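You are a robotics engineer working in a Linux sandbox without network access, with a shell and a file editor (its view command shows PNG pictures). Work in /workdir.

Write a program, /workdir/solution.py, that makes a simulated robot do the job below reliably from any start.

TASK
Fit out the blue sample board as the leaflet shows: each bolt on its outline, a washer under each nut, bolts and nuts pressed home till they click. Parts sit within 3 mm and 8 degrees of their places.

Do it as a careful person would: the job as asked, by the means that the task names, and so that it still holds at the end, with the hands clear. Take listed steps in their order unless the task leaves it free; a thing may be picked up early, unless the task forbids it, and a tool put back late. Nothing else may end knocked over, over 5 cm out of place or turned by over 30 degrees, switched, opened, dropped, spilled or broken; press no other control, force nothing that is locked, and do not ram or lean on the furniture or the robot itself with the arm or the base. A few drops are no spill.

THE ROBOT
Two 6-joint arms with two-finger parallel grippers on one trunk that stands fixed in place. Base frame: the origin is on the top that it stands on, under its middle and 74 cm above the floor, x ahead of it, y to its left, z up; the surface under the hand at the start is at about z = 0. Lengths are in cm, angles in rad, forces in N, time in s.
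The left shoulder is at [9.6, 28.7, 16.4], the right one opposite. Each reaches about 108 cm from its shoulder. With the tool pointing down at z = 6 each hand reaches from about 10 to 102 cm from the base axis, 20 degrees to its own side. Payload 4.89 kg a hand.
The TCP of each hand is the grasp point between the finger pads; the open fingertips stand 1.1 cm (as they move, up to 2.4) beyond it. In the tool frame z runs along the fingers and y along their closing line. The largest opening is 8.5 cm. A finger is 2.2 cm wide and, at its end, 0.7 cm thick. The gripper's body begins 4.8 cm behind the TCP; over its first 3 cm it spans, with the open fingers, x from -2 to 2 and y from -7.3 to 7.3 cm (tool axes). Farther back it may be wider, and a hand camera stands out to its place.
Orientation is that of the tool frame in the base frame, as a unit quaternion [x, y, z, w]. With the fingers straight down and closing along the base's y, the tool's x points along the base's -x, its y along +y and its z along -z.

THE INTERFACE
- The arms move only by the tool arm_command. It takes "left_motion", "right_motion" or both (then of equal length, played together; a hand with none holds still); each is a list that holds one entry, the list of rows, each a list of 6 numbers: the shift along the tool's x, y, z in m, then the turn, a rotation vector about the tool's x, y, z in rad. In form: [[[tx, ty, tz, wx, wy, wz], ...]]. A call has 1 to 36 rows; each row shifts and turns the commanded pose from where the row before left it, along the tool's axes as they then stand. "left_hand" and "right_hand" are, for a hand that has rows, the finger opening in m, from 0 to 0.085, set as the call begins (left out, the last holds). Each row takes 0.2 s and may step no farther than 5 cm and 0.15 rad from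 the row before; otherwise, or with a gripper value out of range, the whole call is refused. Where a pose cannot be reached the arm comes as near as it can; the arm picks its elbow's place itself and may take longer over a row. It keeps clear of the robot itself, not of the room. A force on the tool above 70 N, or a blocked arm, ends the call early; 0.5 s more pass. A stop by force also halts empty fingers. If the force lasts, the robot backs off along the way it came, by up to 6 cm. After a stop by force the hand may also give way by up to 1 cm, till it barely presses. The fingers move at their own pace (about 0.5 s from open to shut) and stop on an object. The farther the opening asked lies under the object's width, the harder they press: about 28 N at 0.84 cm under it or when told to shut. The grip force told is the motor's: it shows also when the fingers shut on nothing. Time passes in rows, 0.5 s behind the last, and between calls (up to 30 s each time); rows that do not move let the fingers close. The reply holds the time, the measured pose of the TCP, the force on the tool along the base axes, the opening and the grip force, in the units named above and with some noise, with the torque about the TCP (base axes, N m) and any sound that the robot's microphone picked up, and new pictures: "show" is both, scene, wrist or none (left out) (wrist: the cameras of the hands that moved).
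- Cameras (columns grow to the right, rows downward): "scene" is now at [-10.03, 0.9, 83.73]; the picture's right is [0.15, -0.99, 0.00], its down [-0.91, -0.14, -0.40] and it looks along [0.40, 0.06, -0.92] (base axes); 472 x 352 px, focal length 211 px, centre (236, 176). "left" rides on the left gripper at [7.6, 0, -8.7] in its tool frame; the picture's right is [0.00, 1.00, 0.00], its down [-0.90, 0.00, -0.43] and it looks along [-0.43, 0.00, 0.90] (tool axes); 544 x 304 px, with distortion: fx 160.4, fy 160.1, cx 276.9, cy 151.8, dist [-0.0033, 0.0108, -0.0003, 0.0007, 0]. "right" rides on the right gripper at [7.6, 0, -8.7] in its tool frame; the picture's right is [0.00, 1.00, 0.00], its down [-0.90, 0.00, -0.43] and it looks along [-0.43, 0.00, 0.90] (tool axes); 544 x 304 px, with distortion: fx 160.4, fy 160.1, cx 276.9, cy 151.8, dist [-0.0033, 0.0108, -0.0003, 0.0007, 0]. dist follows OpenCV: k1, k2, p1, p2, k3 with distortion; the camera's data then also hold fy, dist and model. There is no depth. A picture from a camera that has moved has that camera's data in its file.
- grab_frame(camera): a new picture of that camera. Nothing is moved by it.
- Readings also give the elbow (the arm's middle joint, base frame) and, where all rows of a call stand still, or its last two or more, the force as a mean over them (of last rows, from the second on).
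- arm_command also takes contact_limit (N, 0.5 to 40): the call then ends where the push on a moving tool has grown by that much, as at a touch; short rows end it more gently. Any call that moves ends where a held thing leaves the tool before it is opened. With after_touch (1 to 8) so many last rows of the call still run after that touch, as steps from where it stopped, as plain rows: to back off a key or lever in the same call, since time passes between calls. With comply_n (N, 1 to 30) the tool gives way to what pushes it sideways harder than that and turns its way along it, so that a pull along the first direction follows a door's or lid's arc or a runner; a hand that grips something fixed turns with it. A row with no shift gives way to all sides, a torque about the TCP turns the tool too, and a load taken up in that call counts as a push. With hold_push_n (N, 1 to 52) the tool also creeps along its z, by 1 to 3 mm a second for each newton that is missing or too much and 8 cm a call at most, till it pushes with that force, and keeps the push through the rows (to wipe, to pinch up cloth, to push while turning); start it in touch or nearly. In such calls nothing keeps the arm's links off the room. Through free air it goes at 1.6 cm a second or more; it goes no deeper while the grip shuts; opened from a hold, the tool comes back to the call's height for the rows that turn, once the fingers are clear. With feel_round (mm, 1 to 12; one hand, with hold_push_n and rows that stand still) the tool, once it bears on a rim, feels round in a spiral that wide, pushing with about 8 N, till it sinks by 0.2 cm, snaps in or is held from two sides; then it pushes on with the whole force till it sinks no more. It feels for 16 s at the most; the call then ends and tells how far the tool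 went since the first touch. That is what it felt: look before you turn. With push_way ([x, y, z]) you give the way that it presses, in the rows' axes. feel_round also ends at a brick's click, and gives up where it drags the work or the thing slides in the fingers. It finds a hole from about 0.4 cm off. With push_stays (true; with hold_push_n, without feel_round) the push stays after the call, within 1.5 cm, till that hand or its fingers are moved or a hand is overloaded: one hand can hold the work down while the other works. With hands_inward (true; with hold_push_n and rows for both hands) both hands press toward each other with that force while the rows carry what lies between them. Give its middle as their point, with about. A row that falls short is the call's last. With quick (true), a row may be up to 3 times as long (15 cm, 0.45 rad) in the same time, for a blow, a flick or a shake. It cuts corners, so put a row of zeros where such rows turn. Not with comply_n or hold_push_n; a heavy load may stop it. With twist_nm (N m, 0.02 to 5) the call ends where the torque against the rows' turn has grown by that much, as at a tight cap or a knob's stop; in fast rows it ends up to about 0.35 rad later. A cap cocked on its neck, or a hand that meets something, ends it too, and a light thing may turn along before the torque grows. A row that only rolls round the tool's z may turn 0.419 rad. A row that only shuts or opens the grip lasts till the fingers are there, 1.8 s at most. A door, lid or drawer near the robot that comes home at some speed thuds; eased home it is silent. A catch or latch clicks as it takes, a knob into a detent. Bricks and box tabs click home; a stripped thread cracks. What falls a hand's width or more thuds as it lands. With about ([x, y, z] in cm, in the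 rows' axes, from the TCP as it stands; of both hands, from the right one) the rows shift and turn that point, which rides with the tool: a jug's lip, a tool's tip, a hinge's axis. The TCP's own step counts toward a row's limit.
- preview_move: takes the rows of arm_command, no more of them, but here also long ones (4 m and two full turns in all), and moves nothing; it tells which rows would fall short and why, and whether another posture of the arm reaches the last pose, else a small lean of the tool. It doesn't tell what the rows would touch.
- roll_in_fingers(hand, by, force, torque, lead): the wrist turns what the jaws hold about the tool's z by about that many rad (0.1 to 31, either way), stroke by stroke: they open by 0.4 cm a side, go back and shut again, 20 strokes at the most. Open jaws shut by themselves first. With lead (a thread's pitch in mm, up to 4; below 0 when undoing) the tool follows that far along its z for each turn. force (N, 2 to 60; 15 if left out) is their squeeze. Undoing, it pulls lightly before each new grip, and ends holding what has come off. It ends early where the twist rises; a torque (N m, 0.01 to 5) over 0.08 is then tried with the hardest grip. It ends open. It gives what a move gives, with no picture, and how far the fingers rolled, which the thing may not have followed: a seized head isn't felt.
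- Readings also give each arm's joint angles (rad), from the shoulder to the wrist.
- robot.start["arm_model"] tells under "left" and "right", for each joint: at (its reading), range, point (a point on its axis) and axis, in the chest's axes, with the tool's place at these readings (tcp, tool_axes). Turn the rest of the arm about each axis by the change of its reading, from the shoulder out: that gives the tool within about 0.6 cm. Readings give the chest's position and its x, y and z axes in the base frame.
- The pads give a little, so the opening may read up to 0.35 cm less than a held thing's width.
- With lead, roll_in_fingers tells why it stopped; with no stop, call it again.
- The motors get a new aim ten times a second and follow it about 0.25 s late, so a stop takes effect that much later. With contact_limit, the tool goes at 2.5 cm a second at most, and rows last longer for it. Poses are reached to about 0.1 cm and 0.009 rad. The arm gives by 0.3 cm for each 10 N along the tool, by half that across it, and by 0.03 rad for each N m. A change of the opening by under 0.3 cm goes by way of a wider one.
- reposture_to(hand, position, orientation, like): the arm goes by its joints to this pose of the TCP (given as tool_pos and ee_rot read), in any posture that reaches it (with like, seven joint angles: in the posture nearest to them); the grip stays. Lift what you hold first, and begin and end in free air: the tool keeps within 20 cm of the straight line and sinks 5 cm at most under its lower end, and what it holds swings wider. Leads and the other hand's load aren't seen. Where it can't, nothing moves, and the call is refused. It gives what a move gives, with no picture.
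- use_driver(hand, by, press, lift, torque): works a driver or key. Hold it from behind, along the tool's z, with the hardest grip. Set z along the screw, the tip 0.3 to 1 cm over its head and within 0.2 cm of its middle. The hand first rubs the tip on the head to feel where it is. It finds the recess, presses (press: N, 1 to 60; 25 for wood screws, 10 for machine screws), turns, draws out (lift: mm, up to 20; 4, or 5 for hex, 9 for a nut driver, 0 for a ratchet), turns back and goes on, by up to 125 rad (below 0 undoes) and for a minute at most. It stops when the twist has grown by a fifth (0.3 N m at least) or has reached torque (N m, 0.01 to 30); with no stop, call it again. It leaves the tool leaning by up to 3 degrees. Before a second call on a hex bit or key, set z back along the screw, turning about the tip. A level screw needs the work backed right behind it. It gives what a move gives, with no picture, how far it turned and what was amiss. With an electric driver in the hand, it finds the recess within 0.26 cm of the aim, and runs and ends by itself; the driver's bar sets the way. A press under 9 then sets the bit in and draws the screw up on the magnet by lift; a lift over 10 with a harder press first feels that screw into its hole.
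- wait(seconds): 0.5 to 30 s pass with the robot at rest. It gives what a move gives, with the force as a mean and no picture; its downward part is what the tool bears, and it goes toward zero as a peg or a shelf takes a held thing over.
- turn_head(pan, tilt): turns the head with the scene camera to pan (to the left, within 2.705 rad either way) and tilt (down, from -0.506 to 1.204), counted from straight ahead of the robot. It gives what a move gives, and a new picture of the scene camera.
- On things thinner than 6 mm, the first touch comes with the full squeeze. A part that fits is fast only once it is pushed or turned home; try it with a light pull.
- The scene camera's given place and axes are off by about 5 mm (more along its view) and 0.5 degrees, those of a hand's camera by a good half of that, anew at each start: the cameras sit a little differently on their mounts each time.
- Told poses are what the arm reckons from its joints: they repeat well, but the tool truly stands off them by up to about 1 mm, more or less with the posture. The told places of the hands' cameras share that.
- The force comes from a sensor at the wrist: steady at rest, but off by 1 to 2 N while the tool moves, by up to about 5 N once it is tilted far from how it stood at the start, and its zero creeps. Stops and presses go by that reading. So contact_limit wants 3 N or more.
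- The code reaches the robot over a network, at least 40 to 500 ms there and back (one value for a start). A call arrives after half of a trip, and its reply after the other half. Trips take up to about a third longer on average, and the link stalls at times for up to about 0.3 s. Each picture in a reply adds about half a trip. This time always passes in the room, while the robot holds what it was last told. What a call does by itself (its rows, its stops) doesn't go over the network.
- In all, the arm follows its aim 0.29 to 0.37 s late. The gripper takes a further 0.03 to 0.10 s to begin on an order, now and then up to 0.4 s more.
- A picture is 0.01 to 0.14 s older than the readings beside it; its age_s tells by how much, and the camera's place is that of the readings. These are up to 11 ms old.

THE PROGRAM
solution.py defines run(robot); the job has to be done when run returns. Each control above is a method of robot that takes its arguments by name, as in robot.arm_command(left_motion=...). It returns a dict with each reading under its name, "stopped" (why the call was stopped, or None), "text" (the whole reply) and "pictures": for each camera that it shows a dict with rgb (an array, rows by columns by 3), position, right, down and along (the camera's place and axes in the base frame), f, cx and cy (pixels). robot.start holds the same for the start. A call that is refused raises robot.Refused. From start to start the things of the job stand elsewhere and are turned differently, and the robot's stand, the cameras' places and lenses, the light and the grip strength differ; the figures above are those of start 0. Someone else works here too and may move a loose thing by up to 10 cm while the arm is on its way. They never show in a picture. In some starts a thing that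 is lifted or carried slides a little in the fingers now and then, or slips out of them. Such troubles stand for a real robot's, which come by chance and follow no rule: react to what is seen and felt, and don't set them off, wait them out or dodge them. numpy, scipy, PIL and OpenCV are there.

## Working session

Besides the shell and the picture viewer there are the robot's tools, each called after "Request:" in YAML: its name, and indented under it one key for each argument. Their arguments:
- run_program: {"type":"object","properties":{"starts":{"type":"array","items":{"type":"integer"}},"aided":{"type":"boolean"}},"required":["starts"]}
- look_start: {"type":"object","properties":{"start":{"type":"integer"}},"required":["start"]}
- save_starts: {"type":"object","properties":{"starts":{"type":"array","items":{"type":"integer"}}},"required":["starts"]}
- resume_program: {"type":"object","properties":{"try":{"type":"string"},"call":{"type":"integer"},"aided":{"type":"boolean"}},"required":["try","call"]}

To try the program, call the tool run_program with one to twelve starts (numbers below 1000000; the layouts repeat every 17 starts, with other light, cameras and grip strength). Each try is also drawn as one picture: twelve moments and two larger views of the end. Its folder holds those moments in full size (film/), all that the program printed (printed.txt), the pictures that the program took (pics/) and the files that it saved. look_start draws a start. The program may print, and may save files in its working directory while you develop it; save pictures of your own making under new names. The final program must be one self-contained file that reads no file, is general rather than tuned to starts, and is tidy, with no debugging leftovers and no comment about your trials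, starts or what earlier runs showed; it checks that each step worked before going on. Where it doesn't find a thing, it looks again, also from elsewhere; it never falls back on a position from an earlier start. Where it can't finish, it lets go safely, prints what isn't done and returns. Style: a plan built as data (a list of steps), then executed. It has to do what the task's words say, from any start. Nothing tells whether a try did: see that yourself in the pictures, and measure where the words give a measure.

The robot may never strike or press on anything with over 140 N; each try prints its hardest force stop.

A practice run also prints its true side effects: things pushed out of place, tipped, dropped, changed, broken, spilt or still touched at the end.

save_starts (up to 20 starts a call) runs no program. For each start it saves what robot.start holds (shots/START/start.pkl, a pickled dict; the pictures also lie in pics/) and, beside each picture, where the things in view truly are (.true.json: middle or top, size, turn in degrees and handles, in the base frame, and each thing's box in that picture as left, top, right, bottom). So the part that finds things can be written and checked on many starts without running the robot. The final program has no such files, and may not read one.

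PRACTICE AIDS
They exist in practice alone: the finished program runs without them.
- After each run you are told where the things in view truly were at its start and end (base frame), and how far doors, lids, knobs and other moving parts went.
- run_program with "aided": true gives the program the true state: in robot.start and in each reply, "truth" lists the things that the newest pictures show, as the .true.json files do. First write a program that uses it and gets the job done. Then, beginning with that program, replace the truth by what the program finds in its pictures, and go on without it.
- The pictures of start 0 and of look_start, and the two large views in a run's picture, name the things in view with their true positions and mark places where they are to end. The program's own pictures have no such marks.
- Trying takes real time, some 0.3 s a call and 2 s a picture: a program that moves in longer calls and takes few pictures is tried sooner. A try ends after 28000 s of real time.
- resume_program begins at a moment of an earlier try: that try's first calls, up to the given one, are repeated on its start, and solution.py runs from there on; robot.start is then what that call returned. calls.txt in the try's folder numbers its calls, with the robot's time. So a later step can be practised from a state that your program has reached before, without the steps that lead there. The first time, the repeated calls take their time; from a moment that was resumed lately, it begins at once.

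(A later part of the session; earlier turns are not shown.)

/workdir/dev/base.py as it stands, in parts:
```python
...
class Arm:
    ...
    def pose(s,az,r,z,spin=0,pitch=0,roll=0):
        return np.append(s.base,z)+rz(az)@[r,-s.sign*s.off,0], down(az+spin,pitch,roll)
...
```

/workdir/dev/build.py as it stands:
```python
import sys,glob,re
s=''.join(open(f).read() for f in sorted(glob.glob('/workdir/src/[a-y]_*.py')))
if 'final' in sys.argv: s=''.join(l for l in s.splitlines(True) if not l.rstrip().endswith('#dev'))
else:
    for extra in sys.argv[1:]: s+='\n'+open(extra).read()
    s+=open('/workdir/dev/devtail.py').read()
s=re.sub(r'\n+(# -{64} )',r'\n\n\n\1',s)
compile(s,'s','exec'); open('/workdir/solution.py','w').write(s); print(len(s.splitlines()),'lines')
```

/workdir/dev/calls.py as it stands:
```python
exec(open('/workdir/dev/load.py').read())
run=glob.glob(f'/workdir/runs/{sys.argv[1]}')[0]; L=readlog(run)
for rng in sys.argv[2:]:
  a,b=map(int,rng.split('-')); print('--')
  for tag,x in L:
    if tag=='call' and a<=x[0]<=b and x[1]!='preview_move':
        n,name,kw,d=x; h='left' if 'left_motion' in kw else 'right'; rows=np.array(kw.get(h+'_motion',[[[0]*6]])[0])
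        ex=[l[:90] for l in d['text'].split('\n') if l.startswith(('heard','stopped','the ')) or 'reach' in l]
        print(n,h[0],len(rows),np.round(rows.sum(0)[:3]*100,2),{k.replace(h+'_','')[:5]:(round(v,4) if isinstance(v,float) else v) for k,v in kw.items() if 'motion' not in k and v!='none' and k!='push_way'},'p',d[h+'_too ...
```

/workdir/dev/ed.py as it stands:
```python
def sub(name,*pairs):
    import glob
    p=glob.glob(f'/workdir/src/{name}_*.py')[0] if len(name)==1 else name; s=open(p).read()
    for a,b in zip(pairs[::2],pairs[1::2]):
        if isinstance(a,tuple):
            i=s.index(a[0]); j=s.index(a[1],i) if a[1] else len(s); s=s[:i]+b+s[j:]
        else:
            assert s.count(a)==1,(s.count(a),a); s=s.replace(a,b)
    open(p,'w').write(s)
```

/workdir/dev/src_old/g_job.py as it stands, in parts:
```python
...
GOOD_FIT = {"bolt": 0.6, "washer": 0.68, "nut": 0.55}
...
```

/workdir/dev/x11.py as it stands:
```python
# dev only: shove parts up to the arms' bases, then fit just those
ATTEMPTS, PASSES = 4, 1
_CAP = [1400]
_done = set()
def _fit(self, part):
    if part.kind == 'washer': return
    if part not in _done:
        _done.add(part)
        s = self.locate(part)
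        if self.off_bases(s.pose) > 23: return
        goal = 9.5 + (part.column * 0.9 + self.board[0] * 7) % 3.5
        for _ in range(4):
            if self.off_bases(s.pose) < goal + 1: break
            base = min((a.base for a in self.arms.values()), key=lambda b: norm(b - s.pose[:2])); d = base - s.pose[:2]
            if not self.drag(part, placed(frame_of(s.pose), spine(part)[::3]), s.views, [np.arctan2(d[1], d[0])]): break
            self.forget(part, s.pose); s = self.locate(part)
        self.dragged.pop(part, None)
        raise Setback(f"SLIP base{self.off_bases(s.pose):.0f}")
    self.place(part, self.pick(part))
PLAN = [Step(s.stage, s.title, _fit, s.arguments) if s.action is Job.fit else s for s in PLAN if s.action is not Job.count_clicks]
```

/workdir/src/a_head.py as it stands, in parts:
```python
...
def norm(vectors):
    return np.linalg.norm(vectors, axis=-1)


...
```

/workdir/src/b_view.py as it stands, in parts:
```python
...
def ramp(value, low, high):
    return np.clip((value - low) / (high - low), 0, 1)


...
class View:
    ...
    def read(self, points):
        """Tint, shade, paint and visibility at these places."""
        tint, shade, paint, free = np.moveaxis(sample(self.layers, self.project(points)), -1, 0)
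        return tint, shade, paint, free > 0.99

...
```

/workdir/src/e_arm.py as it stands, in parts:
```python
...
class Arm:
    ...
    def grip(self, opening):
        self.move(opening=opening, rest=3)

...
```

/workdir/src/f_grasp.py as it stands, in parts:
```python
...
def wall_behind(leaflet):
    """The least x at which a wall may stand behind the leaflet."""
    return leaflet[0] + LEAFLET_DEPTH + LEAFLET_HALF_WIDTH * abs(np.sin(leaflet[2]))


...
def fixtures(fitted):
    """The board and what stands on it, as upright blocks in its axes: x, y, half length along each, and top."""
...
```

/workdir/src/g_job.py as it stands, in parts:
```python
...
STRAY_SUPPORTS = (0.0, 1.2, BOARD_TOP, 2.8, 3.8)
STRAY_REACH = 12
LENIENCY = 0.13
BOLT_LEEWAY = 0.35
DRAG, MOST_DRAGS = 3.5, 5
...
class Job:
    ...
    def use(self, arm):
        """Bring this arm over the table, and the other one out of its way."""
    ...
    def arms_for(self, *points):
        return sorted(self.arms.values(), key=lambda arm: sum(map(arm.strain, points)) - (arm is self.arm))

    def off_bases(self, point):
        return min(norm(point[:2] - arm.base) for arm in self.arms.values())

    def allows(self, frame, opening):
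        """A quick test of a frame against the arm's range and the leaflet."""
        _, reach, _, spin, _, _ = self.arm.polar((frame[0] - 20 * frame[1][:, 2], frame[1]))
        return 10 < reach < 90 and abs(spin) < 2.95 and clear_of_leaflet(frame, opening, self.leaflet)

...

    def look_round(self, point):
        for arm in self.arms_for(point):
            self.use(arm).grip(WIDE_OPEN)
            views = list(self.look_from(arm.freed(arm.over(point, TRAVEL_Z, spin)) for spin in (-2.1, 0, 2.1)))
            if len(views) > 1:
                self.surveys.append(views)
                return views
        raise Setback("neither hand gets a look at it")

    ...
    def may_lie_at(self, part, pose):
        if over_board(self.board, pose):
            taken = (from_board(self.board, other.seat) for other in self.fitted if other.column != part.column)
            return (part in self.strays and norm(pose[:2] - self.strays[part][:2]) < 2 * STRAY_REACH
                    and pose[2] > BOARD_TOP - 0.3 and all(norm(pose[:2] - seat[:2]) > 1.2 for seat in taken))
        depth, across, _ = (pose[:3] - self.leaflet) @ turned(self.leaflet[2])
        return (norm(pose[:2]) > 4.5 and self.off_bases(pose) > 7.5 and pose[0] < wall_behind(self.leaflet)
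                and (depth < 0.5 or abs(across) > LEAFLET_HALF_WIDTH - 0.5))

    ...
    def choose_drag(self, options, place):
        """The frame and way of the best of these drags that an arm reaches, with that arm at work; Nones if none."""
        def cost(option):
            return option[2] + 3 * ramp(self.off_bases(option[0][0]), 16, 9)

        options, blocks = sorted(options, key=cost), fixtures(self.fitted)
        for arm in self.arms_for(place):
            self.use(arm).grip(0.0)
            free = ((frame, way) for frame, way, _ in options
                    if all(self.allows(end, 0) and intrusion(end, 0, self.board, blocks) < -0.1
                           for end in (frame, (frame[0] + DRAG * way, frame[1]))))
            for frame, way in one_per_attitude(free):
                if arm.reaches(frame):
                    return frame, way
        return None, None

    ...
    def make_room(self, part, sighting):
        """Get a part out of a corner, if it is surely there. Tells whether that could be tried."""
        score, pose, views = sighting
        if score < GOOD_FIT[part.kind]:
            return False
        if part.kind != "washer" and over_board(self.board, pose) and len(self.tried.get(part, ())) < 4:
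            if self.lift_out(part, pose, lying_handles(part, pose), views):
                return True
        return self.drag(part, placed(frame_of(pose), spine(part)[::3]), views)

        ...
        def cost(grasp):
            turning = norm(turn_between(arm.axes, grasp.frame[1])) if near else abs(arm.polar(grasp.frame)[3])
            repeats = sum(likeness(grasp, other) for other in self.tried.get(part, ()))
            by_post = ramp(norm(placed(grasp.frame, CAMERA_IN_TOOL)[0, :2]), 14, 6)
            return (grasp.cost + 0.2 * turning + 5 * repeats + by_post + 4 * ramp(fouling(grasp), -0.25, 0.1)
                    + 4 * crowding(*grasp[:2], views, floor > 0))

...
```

```bash
cd /workdir && grep -n "GOOD_FIT =" src/*; cp -r src dev/src_old6; cat > /tmp/e.py <<'E'
exec(open('/workdir/dev/ed.py').read())
sub('g', '''    def off_bases(self, point):
        return min(norm(point[:2] - arm.base) for arm in self.arms.values())
''', '''    def from_base(self, point):
        """The way to this point from the nearer of the arms' bases."""
        return min((point[:2] - arm.base for arm in self.arms.values()), key=norm)

    def by_base(self, point):
        """From 0 to 1, how much an arm's base hampers hands and cameras at this point."""
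        return ramp(norm(self.from_base(point)), BASE_BERTH, 11)
''',
'''    def look_round(self, point):
        for arm''', '''    def look_round(self, point):
        away = self.from_base(point)
        point = point[:2] + away * max(BASE_BERTH / norm(away) - 1, 0)
        for arm''',
'self.off_bases(pose) > 7.5 and pose[0] < wall_behind(self.leaflet)', 'norm(self.from_base(pose)) > 7.5 and pose[0] < wall_behind(self.leaflet)',
('''        def cost(option):
            return option[2] + 3 * ramp''', '        for arm in self.arms_for(place):\n            self.use(arm).grip(0.0)'),
'''        options = sorted(options, key=lambda option: option[2] + 3 * self.by_base(option[0][0]))
        blocks = fixtures(self.fitted)
''',
'''        if score < GOOD_FIT[part.kind]:
            return False
        if part.kind != "washer" and over_board''', '''        if score < GOOD_FIT[part.kind] - LENIENCY * self.by_base(pose):
            return False
        if part.kind != "washer" and over_board''',
'STRAY_REACH = 12\n', 'STRAY_REACH = 12\nBASE_BERTH = 18\n')
sub('/workdir/dev/x11.py', 'if self.off_bases(s.pose) > 23', "if part.kind == 'nut' or norm(self.from_base(s.pose)) > 23", 'if self.off_bases(s.pose) < goal', 'if norm(self.from_base(s.pose)) < goal', '{self.off_bases(s.pose):.0f}', '{norm(self.from_base(s.pose)):.0f}')
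E
python3 /tmp/e.py; grep -n "score, pose, views = sighting" -A4 src/g_job.py
```

```text
src/d_parts.py:5:GOOD_FIT = {"bolt": 0.6, "washer": 0.68, "nut": 0.55}
271:        score, pose, views = sighting
272-        if score < GOOD_FIT[part.kind] - LENIENCY * self.by_base(pose):
273-            return False
274-        if part.kind != "washer" and over_board(self.board, pose) and len(self.tried.get(part, ())) < 4:
275-            if self.lift_out(part, pose, lying_handles(part, pose), views):
```

```bash
cd /workdir && awk '$1+0>=273 && $1+0<=381' runs/037_start162/out.txt | grep "> preview" | sed 's/  */ /g' | cut -c1-260 | awk 'NR%6==1' | head -22; python3 dev/calls.py 037_start162 273-381 | cut -c1-100
```

```text
 278 > preview ['right hand would fall short: row 6, 7, 8, 9, 10, 11, 12, 13, 14, 15, 16, 17, 18 (row 6: the arm would meet the other arm; short by 5.2 cm and 0.0 rad;']
 284 > preview ['right hand would fall short: row 6, 7, 8, 9, 10, 11, 12, 13, 14, 15, 16, 17, 18 (row 6: the arm would meet the other arm; short by 2.2 cm and 0.017 ra']
 290 > preview ['right hand would fall short: row 6, 7, 8, 9, 10, 11, 12, 13, 14, 15, 16, 17, 18 (row 6: the arm would meet the other arm; short by 5.5 cm and 0.017 ra']
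 296 > preview ['right hand would fall short: row 6, 7, 8, 9, 10, 11, 12, 13, 14, 15, 16, 17, 18 (row 6: the arm would meet the other arm; short by 2.9 cm and 0.035 ra']
 302 > preview ["right hand would fall short: row 12, 16 (row 12: the arm would meet the robot's body; short by 1.4 cm and 0.0 rad; another posture of the arm reaches "]
 308 > preview ['right hand would fall short: row 6, 7, 8, 9, 10, 11, 12, 13, 14, 15, 16, 17, 18 (row 6: the arm would meet the other arm; short by 3.3 cm and 0.035 ra']
 314 > preview ['right hand would fall short: row 6, 7, 8, 9, 10, 11, 12, 13, 14, 15, 16, 17, 18 (row 6: the arm would meet the other arm; short by 4.8 cm and 0.157 ra']
 320 > preview ['right hand would fall short: row 6, 7, 8, 9, 10, 11, 12, 13, 14, 15, 16, 17, 18 (row 6: the arm would meet the other arm; short by 11.6 cm and 0.07 ra']
 326 > preview ['right hand would fall short: row 6, 8, 9, 11, 12, 13, 14, 15, 16, 17, 18 (row 6: the arm would meet the other arm; short by 0.4 cm and 0.0 rad; no cle']
 332 > preview ['right hand would fall short: row 6, 7, 8, 9, 10, 11, 12, 13, 14, 15, 16, 17, 18 (row 6: joint 3 at its end (1 is at the shoulder); short by 5.7 cm and']
 338 > preview ['right hand would fall short: row 13, 16, 17, 18 (row 13: the arm would meet the other arm; short by 1.4 cm and 0.0 rad; no clear posture reaches the l']
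 344 > preview ['right hand would fall short: row 6, 7, 8, 9, 10, 11, 12, 13, 14, 15, 16, 17, 18 (row 6: the arm would meet the other arm; short by 12.0 cm and 0.279 r']
 350 > preview ['right hand would fall short: row 6, 7, 8, 9, 10, 11, 12, 13, 14, 15, 16, 17, 18 (row 6: the arm would meet the other arm; short by 2.6 cm and 0.105 ra']
 359 > preview ["left hand would fall short: row 9, 10, 11, 12, 13, 14, 15, 16, 17, 18 (row 9: the arm would meet the robot's body; short by 1.4 cm and 0.0 rad; no cle"]
 365 > preview ["left hand would fall short: row 9, 10, 11, 12, 13, 14, 15, 16, 17, 18 (row 9: the arm would meet the robot's body; short by 1.3 cm and 0.0 rad; no cle"]
 371 > preview ["left hand would fall short: row 6, 7, 8, 9, 10, 11, 12, 13, 14, 15, 16, 17, 18 (row 6: the arm would meet the robot's body; short by 1.0 cm and 0.035 "]
 377 > preview ["left hand would fall short: row 12, 14, 15, 16, 17 (row 12: the arm would meet the robot's body; short by 0.8 cm and 0.0 rad; no clear posture reaches"]
--
273 l 1 [0. 0. 0.] {'show': 'wrist'} p [21.5, 68.89, 11.54] F [0.2, 0.6, -0.3] T [-0.1, 0.05, 0.01] 
274 l 30 [ 38.07  -5.44 -30.54] {} p [37.96, 28.53, 42.05] F [-0.4, 1.0, -0.2] T [-0.15, -0.05, 0.0]
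275 l 34 [-45.14 110.04   0.27] {} p [-32.48, 67.31, 41.73] F [0.0, 1.1, -0.2] T [-0.15, 0.01, 0.01]
276 r 34 [ 54.29 105.44  -0.12] {} p [37.82, -28.56, 41.78] F [0.2, -0.1, -0.3] T [0.04, 0.02, 0.0] 
277 r 3 [0. 0. 0.] {'hand': 0.0} p [37.84, -28.57, 41.77] F [0.0, -0.7, -0.1] T [0.11, -0.02, 0.0] o
356 r 34 [ -45.42 -109.74   -0.08] {} p [-32.14, -67.38, 42.16] F [-0.5, -0.5, -0.9] T [0.1, -0.09, 
357 l 34 [  54.22 -105.92   -0.13] {} p [37.88, 28.67, 41.99] F [0.0, 1.3, 0.2] T [-0.19, 0.03, 0.01
358 l 3 [0. 0. 0.] {'hand': 0.0} p [37.89, 28.72, 41.99] F [-0.6, 0.5, -0.2] T [-0.08, -0.07, 0.01] 
```

```bash
cd /workdir && cat > /tmp/e.py <<'E'
exec(open('/workdir/dev/ed.py').read())
sub('g', ('''
    def by_base(self, point):''', '''
    def allows('''), '',
'''        options = sorted(options, key=lambda option: option[2] + 3 * self.by_base(option[0][0]))
        blocks = fixtures(self.fitted)
''', '''        def cost(option):
            return option[2] + 3 * ramp(norm(self.from_base(option[0][0])), BASE_BERTH, 9)

        options, blocks = sorted(options, key=cost), fixtures(self.fitted)
''',
' - LENIENCY * self.by_base(pose):', ':')
E
python3 /tmp/e.py; python3 dev/build.py final; python3 dev/lint.py; cat dev/sum.py
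```

```text
1719 lines
unused def run
undefined set()
import sys,glob,re,collections
import numpy as np
for run in sorted(glob.glob(f'/workdir/runs/{sys.argv[1]}'),key=lambda r:(r[14:17],int(r.split('start')[1]))):
    t=open(run+'/out.txt').read(); n=int(run.split('start')[1])
    P=collections.OrderedDict()
    for c,m in re.findall(r'(\d+) PRINT (.*)',t): P.setdefault(m.replace('fit the ',''),[]).append(c)
    E=[(p,np.array(v.split(),float),float(y),int(tl)) for p,v,y,tl in re.findall(r'END (M\d+ \w+) TRUE seat \[(.*?)\] yaw (\S+) tilt (\d+)',t)]
    worst=max(E,key=lambda e:np.linalg.norm(e[1])) if E else None
    print(run[14:],f'(L{n%17})',len(E),'parts; worst',worst and (worst[0],worst[1].tolist()),re.findall(r'clicks (.*)',t)[-1:], 'lost',re.findall(r'(\d+) +LOST (M\d+ \w)',t),'repress',t.count('repressed'), 'TRACEBACK' if 'Traceback' in t else '')
    for k,v in P.items():
        if 'fitted out' not in k: print('     ',k,','.join(v[:8]))
```

```bash
cd /workdir && cat src/c_board.py src/d_parts.py
```

```text
# ---------------------------------------------------------------- finding the board

def printed_white(points):
    """Whether the board's face is white at these places: the discs and the outlines of the bolts."""
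    white = np.zeros(points.shape[:-1], bool)
    for size, column in zip(SIZES, COLUMN_X):
        x, y = np.abs(points[..., 0] - column), points[..., 1] - HEAD_Y
        white |= np.hypot(x, points[..., 1] - PEG_Y) < size.washer / 2 + 0.23
        white |= (y > 0) & (y < size.length) & (x < np.where(y < size.head, size.flats / 2 + 0.13, size.thread / 2))
    return white


@lru_cache(None)
def printed_edges():
    """Points on the edges of the print, their normals toward the blue, and which lie on the border line."""
    points, normals = [], []

    def add(a, b, normal, step):
        for point in np.linspace(a, b, max(2, int(norm(np.subtract(b, a)) / step))):
            points.append([*point, 0.0])
            normals.append([*normal, 0.0])

    for size, x in zip(SIZES, COLUMN_X):
        rim = circle(int(size.washer * 12))
        points.extend((x, PEG_Y, 0) + rim * (size.washer / 2 + 0.227))
        normals.extend(rim)
        head, shank = size.flats / 2 + 0.13, size.thread / 2 + 0.028
        add((x - head + 0.3, HEAD_Y - 0.04), (x + head - 0.3, HEAD_Y - 0.04), (0, -1), 0.35)
        for side in (-1, 1):
            add((x + side * head, HEAD_Y + 0.2), (x + side * head, HEAD_Y + size.head - 0.2), (side, 0), 0.25)
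            add((x + side * shank, size.head), (x + side * shank, size.length - 3), (side, 0), 0.4)
    first_of_line, (x, y) = len(points), BORDER_LINE
    for side in (-1, 1):
        add((0.5 - x, side * y), (x - 0.5, side * y), (0, -side), 0.5)
        add((side * x, 0.5 - y), (side * x, y - 0.5), (-side, 0), 0.5)
    return np.array(points), np.array(normals), np.arange(len(points)) >= first_of_line


def match_print(view, board, reach):
    """Find the print's edges within reach pixels of where they are expected."""
    points, normals, on_line = printed_edges()
    pixels = view.project(from_board(board, points))
    along = view.project(from_board(board, points + 0.05 * np.cross(UP, normals))) - pixels
    outward = view.project(from_board(board, points + 0.05 * normals)) - pixels
    across = along[:, ::-1] * (1, -1) / (norm(along)[:, None] + 1e-9)
    scale = (across * outward).sum(1) / 0.05
    across *= np.sign(scale)[:, None]
    offsets = np.arange(-reach - 2.5, reach + 2.51, 0.25)
    line = pixels[:, None] + across[:, None] * offsets[:, None]
    red, layers = sample(view.rgb, line)[..., 0], sample(view.layers, line)
    k = np.arange(10, len(offsets) - 10)
    response = np.where(on_line[:, None], red[:, k] - (red[:, k - 5] + red[:, k + 5]) / 2,
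                        red[:, k - 3] - red[:, k + 3])
    plausible = (layers[:, k + 10, 0] > 0.7) & (response > 0.15 * red[:, k + 10])
    plausible &= on_line[:, None] | (red[:, k - 6] > 1.8 * red[:, k + 10])
    rows = np.arange(len(points))
    best = np.clip((response * plausible).argmax(1), 2, len(k) - 3)
    before, peak, after = (response[rows, best + step] for step in (-2, 0, 2))
    found = plausible[rows, best] & (peak >= np.maximum(before, after)) & (layers[..., 3].min(1) > 0.99)
    found &= np.abs(scale) > np.where(on_line, 5.5, 3.5)
    shift = offsets[k[best]] + 0.25 * (before - after) / np.minimum(before - 2 * peak + after, -1e-3)
    return points[found], (pixels + across * shift[:, None])[found], across[found]


def print_errors(view, board, match):
    points, pixels, across = match
    return ((view.project(from_board(board, points)) - pixels) * across).sum(1)


def softened(errors, scale):
    """Errors bent so that, squared, outliers weigh little."""
    return scale * np.sign(errors) * np.sqrt(np.log1p((errors / scale) ** 2))


def track_board(view, board):
    """The board's exact pose from a hand camera, starting at a near guess; None if it isn't there."""
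    for reach in (7, 4, 2, 2):
        match = match_print(view, board, reach)
        if len(match[0]) < 50:
            return None
        board = least_squares(lambda pose: np.append(softened(print_errors(view, pose, match), reach / 5),
                                                     15 * (pose[2] - BOARD_TOP)), board).x
    agreeing = np.abs(print_errors(view, board, match)) < 0.8
    face = grid(np.arange(-15.5, 16), np.arange(-7.5, 8), [0])
    tint, _, _, seen = view.read(from_board(board, face[~printed_white(face)]))
    trace('      board', np.round(board, 3), agreeing.sum(), round(agreeing.mean(), 2), round((tint[seen] > 0.7).mean(), 2))  #dev
    return board if agreeing.sum() > 60 and agreeing.mean() > 0.6 and (tint[seen] > 0.7).mean() > 0.55 else None


def spot_board(view):
    """The board's rough pose, from the pattern of blue and white in any picture; None if it shows none."""
    step = 0.5
    xs, ys, span = np.arange(-12, 78, step), np.arange(-62, 62, step), np.arange(-21, 21.1, step)
    tint, _, _, seen = view.read(grid(xs, ys, [BOARD_TOP]))
    blue = ((2 * ramp(tint, 0.55, 0.95) - 1) * seen).reshape(len(xs), len(ys)).astype(np.float32)
    best, pose = 0.2, None
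    for yaw in np.radians(np.arange(0, 360, 2.5)):
        local = grid(span, span, [0]) @ turned(yaw)
        outside = (np.abs(local[:, :2]) - BOARD_HALF).max(1)
        pattern = np.where(outside < 0, np.where(printed_white(local), -2.0, 1.0), -1.0 * (outside < 1.5))
        pattern = (pattern / np.abs(pattern).sum()).reshape(len(span), -1).astype(np.float32)
        _, score, _, (j, i) = cv2.minMaxLoc(cv2.matchTemplate(blue, pattern, cv2.TM_CCORR))
        if score > best:
            best, pose = score, np.array([xs[i] - span[0], ys[j] - span[0], BOARD_TOP, yaw])
    trace('      spot', round(best, 2), pose)  #dev
    return pose


def calibrate(views):
    """The camera's error on its mount and the board's pose, from views of the board with the hand turned
    different ways; None if they don't agree on one board."""
    guess = spot_board(views[-1])
    if guess is None:
        return None

    def board_of(state):
        for view in views:
            view.set_mount(state[:6])
        return np.insert(state[6:], 2, BOARD_TOP)

    def errors(state):
        board = board_of(state)
        return [print_errors(view, board, match) for view, match in zip(views, matches)]

    state, stiffness = np.concatenate([np.zeros(6), guess[[0, 1, 3]]]), np.repeat([1.0, 50.0], 3)
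    for reach in (10, 7, 4, 2, 2):
        matches = [match_print(view, board_of(state), reach) for view in views]
        if min(len(match[0]) for match in matches) < 60:
            return None
        state = least_squares(lambda s: np.append(softened(np.concatenate(errors(s)), reach / 5), s[:6] * stiffness),
                              state, x_scale="jac").x
    trace('      calib', np.round(state, 4), [(len(e), round(np.median(np.abs(e)), 2)) for e in errors(state)])  #dev
    if max(np.median(np.abs(error)) for error in errors(state)) > 0.5:
        return None
    return state[:6], board_of(state)


# ---------------------------------------------------------------- finding the parts

EDGE_PIXELS = {"bolt": 1.7, "washer": 1.0, "nut": 1.4}
SPREADS = {"bolt": (0.3, 0.3, 0.35, 0.06, 0.1), "washer": (0.25, 0.25, 0.15, 0, 0), "nut": (0.2, 0.2, 0, 0.3, 0)}
GOOD_FIT = {"bolt": 0.6, "washer": 0.68, "nut": 0.55}


@lru_cache(None)
def outline(part):
    """Points on the rim of the part's upper side, their outward normals, and their weights in each stretch of
    the rim. The lower side and upright faces are left out: they mirror whatever the part lies on."""
    size = part.size
    if part.kind == "bolt":
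        shank, head, end = size.thread / 2, 0.53 * size.flats, size.length / 2
        rows = []
        for side in (-1, 1):
            rims = [(x, 0.9 * shank, 0.3, 0, side > 0) for x in np.linspace(size.head + 0.6 - end, end - 0.4, 7)]
            rims += [(0.03 - end, 0.9 * head, angle, -1, 2) for angle in (1.05, 1.25, 1.45)]
            rims += [(end - 0.08, 0.75 * shank, angle, 1, 3) for angle in (1.0, 1.4)]
            rims += [(size.head * k - end, head, 0.2, 0, 4) for k in (0.3, 0.7)]
            rims += [(size.head * k - end, head, angle, 2 * k - 1, 4) for k in (0, 1) for angle in (0.5, 0.7)]
            rows += [(x, side * radius * np.cos(angle), radius * np.sin(angle), axial, side * (axial == 0), 0, stretch)
                     for x, radius, angle, axial, stretch in rims]
        points, normals, stretch = np.split(np.array(rows), [3, 6], 1)
    else:
        rim, hole = circle(30), circle(12)
        radius = np.full((len(rim), 1), part.width / 2)
        if part.kind == "nut":
            radius[:, 0] /= np.cos(np.arange(len(rim)) % 5 * np.pi / 15 - np.pi / 6)
        chamfered = rim * radius - 0.58 * (radius - part.width / 2) * UP
        points = np.vstack([chamfered, hole * 0.5 * size.thread]) + part.height / 2 * UP
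        normals, stretch = np.vstack([rim, -hole]), np.minimum(np.arange(42) // 10, 3)[:, None]
    member = stretch == np.unique(stretch)
    return points, normals, member / member.sum(0)


def footprint(part, points):
    """How far these places, in the part's axes, lie outside its shadow."""
    size, x, y = part.size, points[..., 0], np.abs(points[..., 1])
    if part.kind != "bolt":
        return np.hypot(x, y) - part.width * (0.53 if part.kind == "nut" else 0.5)
    head = np.maximum(np.abs(x + (size.length - size.head) / 2) - size.head / 2, y - 0.53 * size.flats)
    return np.minimum(head, np.maximum(np.abs(x) - size.length / 2, y - size.thread / 2))


def steel(tint, shade, paint):
    return ramp(tint, 0.04, 0.32) * ramp(tint, 0.9, 0.65) * ramp(shade, -1.2, -0.55) * (1 - paint)


def outline_score(part, frames, view):
    """From 0 to 1 for each stretch of the outline, how well the view shows steel inside it and none outside."""
    points, normals, stretches = outline(part)
    pixels = view.project(placed(frames, points))
    outward = view.project(placed(frames, points + 0.05 * normals)) - pixels
    outward *= EDGE_PIXELS[part.kind] / (norm(outward)[..., None] + 1e-9)
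    inner, outer = (np.moveaxis(sample(view.layers, pixels + side * outward), -1, 0) for side in (-1, 1))
    seen = inner[3] + outer[3] > 1.98
    if part.kind != "bolt":
        alike = steel(*outer[:3]) * np.exp(np.minimum(outer[1] - inner[1], 0) / 0.5)
        return np.where(seen, steel(*inner[:3]) * (1 - alike), 0.3) @ stretches
    # The flanks of a bolt's head mirror the ground, so any edge counts there; its back has to be steel all along.
    edge = np.tanh(np.hypot(4 * (inner[0] - outer[0]), 1.5 * (inner[1] - outer[1])))
    score = np.where(stretches[:, 4] > 0, edge, steel(*inner[:3]) * (1 - steel(outer[0], 0, outer[2])))
    *colour, back_seen = view.read(placed(frames, spine(part)))
    back = np.where(back_seen, ramp(steel(*colour), 0.1, 0.6), 0.85).mean(-1, keepdims=True)
    return np.concatenate([np.where(seen, score, 0.3) @ stretches, back ** 4], -1)


def spine(part):
    """Points along the middle of the part's upper side."""
    size = part.size
    if part.kind != "bolt":
        return circle(12) * (part.width + size.thread) / 4 + part.height / 2 * UP
    return grid(np.linspace(size.head + 0.3, size.length - 0.4, 12) - size.length / 2,
                [-0.15 * size.thread, 0.15 * size.thread], [0.4 * size.thread])


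def sunk(part, poses):
    """How far these poses would put the part into the table."""
    if part.kind != "bolt":
        return np.maximum(part.height / 2 - poses[..., 2], 0)
    rise = (part.size.length / 2 - 0.3) * np.sin(poses[..., 4])
    return np.maximum(np.maximum(part.size.flats / 2 - 0.8 * rise, part.width / 2 + rise) - poses[..., 2], 0)


def fit_part(part, pose, views, spread):
    """Settle a rough pose in the views that show it best; gives the score and the pose."""
    points = placed(frame_of(pose), outline(part)[0])
    weights = np.array([np.sqrt(view.detail(pose[:3])) * ramp(view.read(points)[3].mean(), 0.6, 1) for view in views])
    chosen = [k for k in np.argsort(-weights)[:3] if weights[k] > 0.1 * weights.max()]
    if not chosen:
        return 0.0, pose

    def score(poses):
        stretches = sum(weights[k] * outline_score(part, frame_of(poses), views[k]) for k in chosen)
        return np.exp(np.log(stretches / weights[chosen].sum() + 0.05).mean(-1)) - 0.4 * sunk(part, poses)

    pose = climb(score, pose, spread)
    return float(score(pose)), pose


def steel_at(views, points):
    """From 0 to 1, how far the views agree on steel at these places."""
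    total, weights = np.zeros(len(points)), 1e-5
    for view in views:
        *colour, seen = view.read(points)
        weight = seen * view.detail(points)
        total, weights = total + weight * steel(*colour), weights + weight
    return (total / weights).astype(np.float32)


def likely_poses(part, views, area, supports, allowed, count):
    """Rough poses where the plan of steel looks most like the part, lying at one of these support heights."""
    step = 0.25
    reach = np.ceil((part.size.length if part.kind == "bolt" else part.width) / 2 + 1.2)
    xs, ys = (np.arange(low - reach, high + reach, step) for low, high in area)
    span = np.arange(-reach, reach + 0.01, step)
    found = []
    for support in supports:
        z = support + part.lying_z
        plan = steel_at(views, grid(xs, ys, [z + 0.35 * part.height])).reshape(len(xs), -1)
        yaws = np.radians(np.arange(0, 360, 7.5)) if part.kind == "bolt" else [0.0]
        scores = []
        for yaw in yaws:
            local = grid(span, span, [0]) @ turned(yaw)
            outside = footprint(part, local)
            hole = (part.kind != "bolt") & (norm(local) < 0.45 * part.size.thread)
            body, border = (outside < -0.05) & ~hole, ((outside > 0.15) & (outside < 0.8)) + 2 * hole
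            pattern = (body / body.sum() - border / border.sum()).reshape(len(span), -1)
            scores.append(cv2.matchTemplate(plan, pattern.astype(np.float32), cv2.TM_CCORR))
        best = np.max(scores, 0)
        for i, j in np.argwhere((best > 0.15) & (best == cv2.dilate(best, np.ones((7, 7))))):
            pose = np.array([xs[i] + reach, ys[j] + reach, z, yaws[np.argmax([s[i, j] for s in scores])], 0.0])
            found.append((best[i, j], pose))
    poses = []
    for _, pose in sorted(found, key=lambda entry: -entry[0]):
        if len(poses) < count and allowed(pose) and sum(norm(pose[:2] - other[:2]) < 2 for other in poses) < 2:
            poses.append(pose)
    return poses


def thread_at_tip(part, pose, views):
    """From -1 to 1, whether the tip of a bolt in this pose looks darker and bluer than its neck, as a thread does."""
    contrasts = []
    for view in views:
        tint, shade, _, seen = view.read(placed(frame_of(pose), spine(part)))
        threaded = 6 * tint - shade
        contrasts.append((threaded[-8:].mean() - threaded[:8].mean(), seen.all() * view.detail(pose[:3])))
    contrast, weight = np.transpose(contrasts)
    return np.tanh(4 * contrast @ weight / (weight.sum() + 1e-6))


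def slid(part, pose, views, other, z):
    """The pose, at this height, in which another part would show where this one does in the view that shows it best."""
    top = pose[:3] + 0.4 * part.height * UP
    ray = max(views, key=lambda view: view.read(top)[3] * view.detail(top)).origin - top
    return np.append(at_height(top + ray / ray[2] * (z + 0.4 * other.height - top[2]), z), pose[3:])


def settle(part, pose, views, askew=False):
    """The best fit near a rough pose, trying a bolt both ways round, and with askew also propped on other things;
    gives the score and the pose."""
    def refine(start, spread):
        score, found = fit_part(part, start, views, spread)
        if score > 0.35:
            score, found = fit_part(part, found, views, 0.4 * np.array(spread))
        return score, found, 0.04 * thread_at_tip(part, found, views) if part.kind == "bolt" else 0

    ways = (0, np.pi) if part.kind == "bolt" else (0,)
    fits = [refine(np.append(pose[:3], (pose[3] + way, pose[4] * np.cos(way))), SPREADS[part.kind]) for way in ways]
    if askew and max(score for score, _, _ in fits) < GOOD_FIT[part.kind] + 0.15:
        tilts, spread = {"bolt": (product(ways, (-0.3, 0, 0.3)), (0.1, 0.15)),
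                         "washer": (product(np.arange(6) * np.pi / 3, [0.5]), (0.5, 0.25)),
                         "nut": ([(0, 0)], (0.3, 0))}[part.kind]
        propped = slid(part, pose, views, part, pose[2] + 0.5)
        for turn, pitch in tilts:
            score, found, bonus = refine(np.append(propped[:3], (pose[3] + turn, pitch)), (0.3, 0.3, 0.5, *spread))
            fits.append((score - 0.05, found, bonus))
    return max(fits, key=lambda fit: fit[0] + fit[2])[:2]


def find_leaflet(view):
    """The pose (x, y, yaw) of the front edge of the leaflet, a bright sheet that leans back."""
    slope = np.array([LEAFLET_LEAN, 0, LEAFLET_HEIGHT])
    across, up = np.array([0, LEAFLET_HALF_WIDTH, 0]), slope / norm(slope)
    edges = [(k * across + end * slope, (2 * end - 1) * up) for end in (0, 1) for k in np.linspace(-0.9, 0.9, 9)]
    edges += [(k * slope + side * across, (0, side, 0)) for side in (-1, 1) for k in np.linspace(0.05, 0.95, 8)]
    points, normals = np.moveaxis(np.array(edges, float), 1, 0)

    def score(poses):
        frames = poses * (1, 1, 0), turned(poses[:, 2])
        inner, outer = (view.read(placed(frames, points + side * 0.8 * normals))[1] for side in (-1, 1))
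        return (np.tanh((inner - outer) / 0.2) * ramp(inner, -0.3, 0.05)).mean(1)

    poses = grid(np.arange(30, 66), np.arange(-30, 35), np.arange(-0.28, 0.29, 0.07))
    return climb(score, poses[score(poses).argmax()], (0.5, 0.5, 0.03))
```

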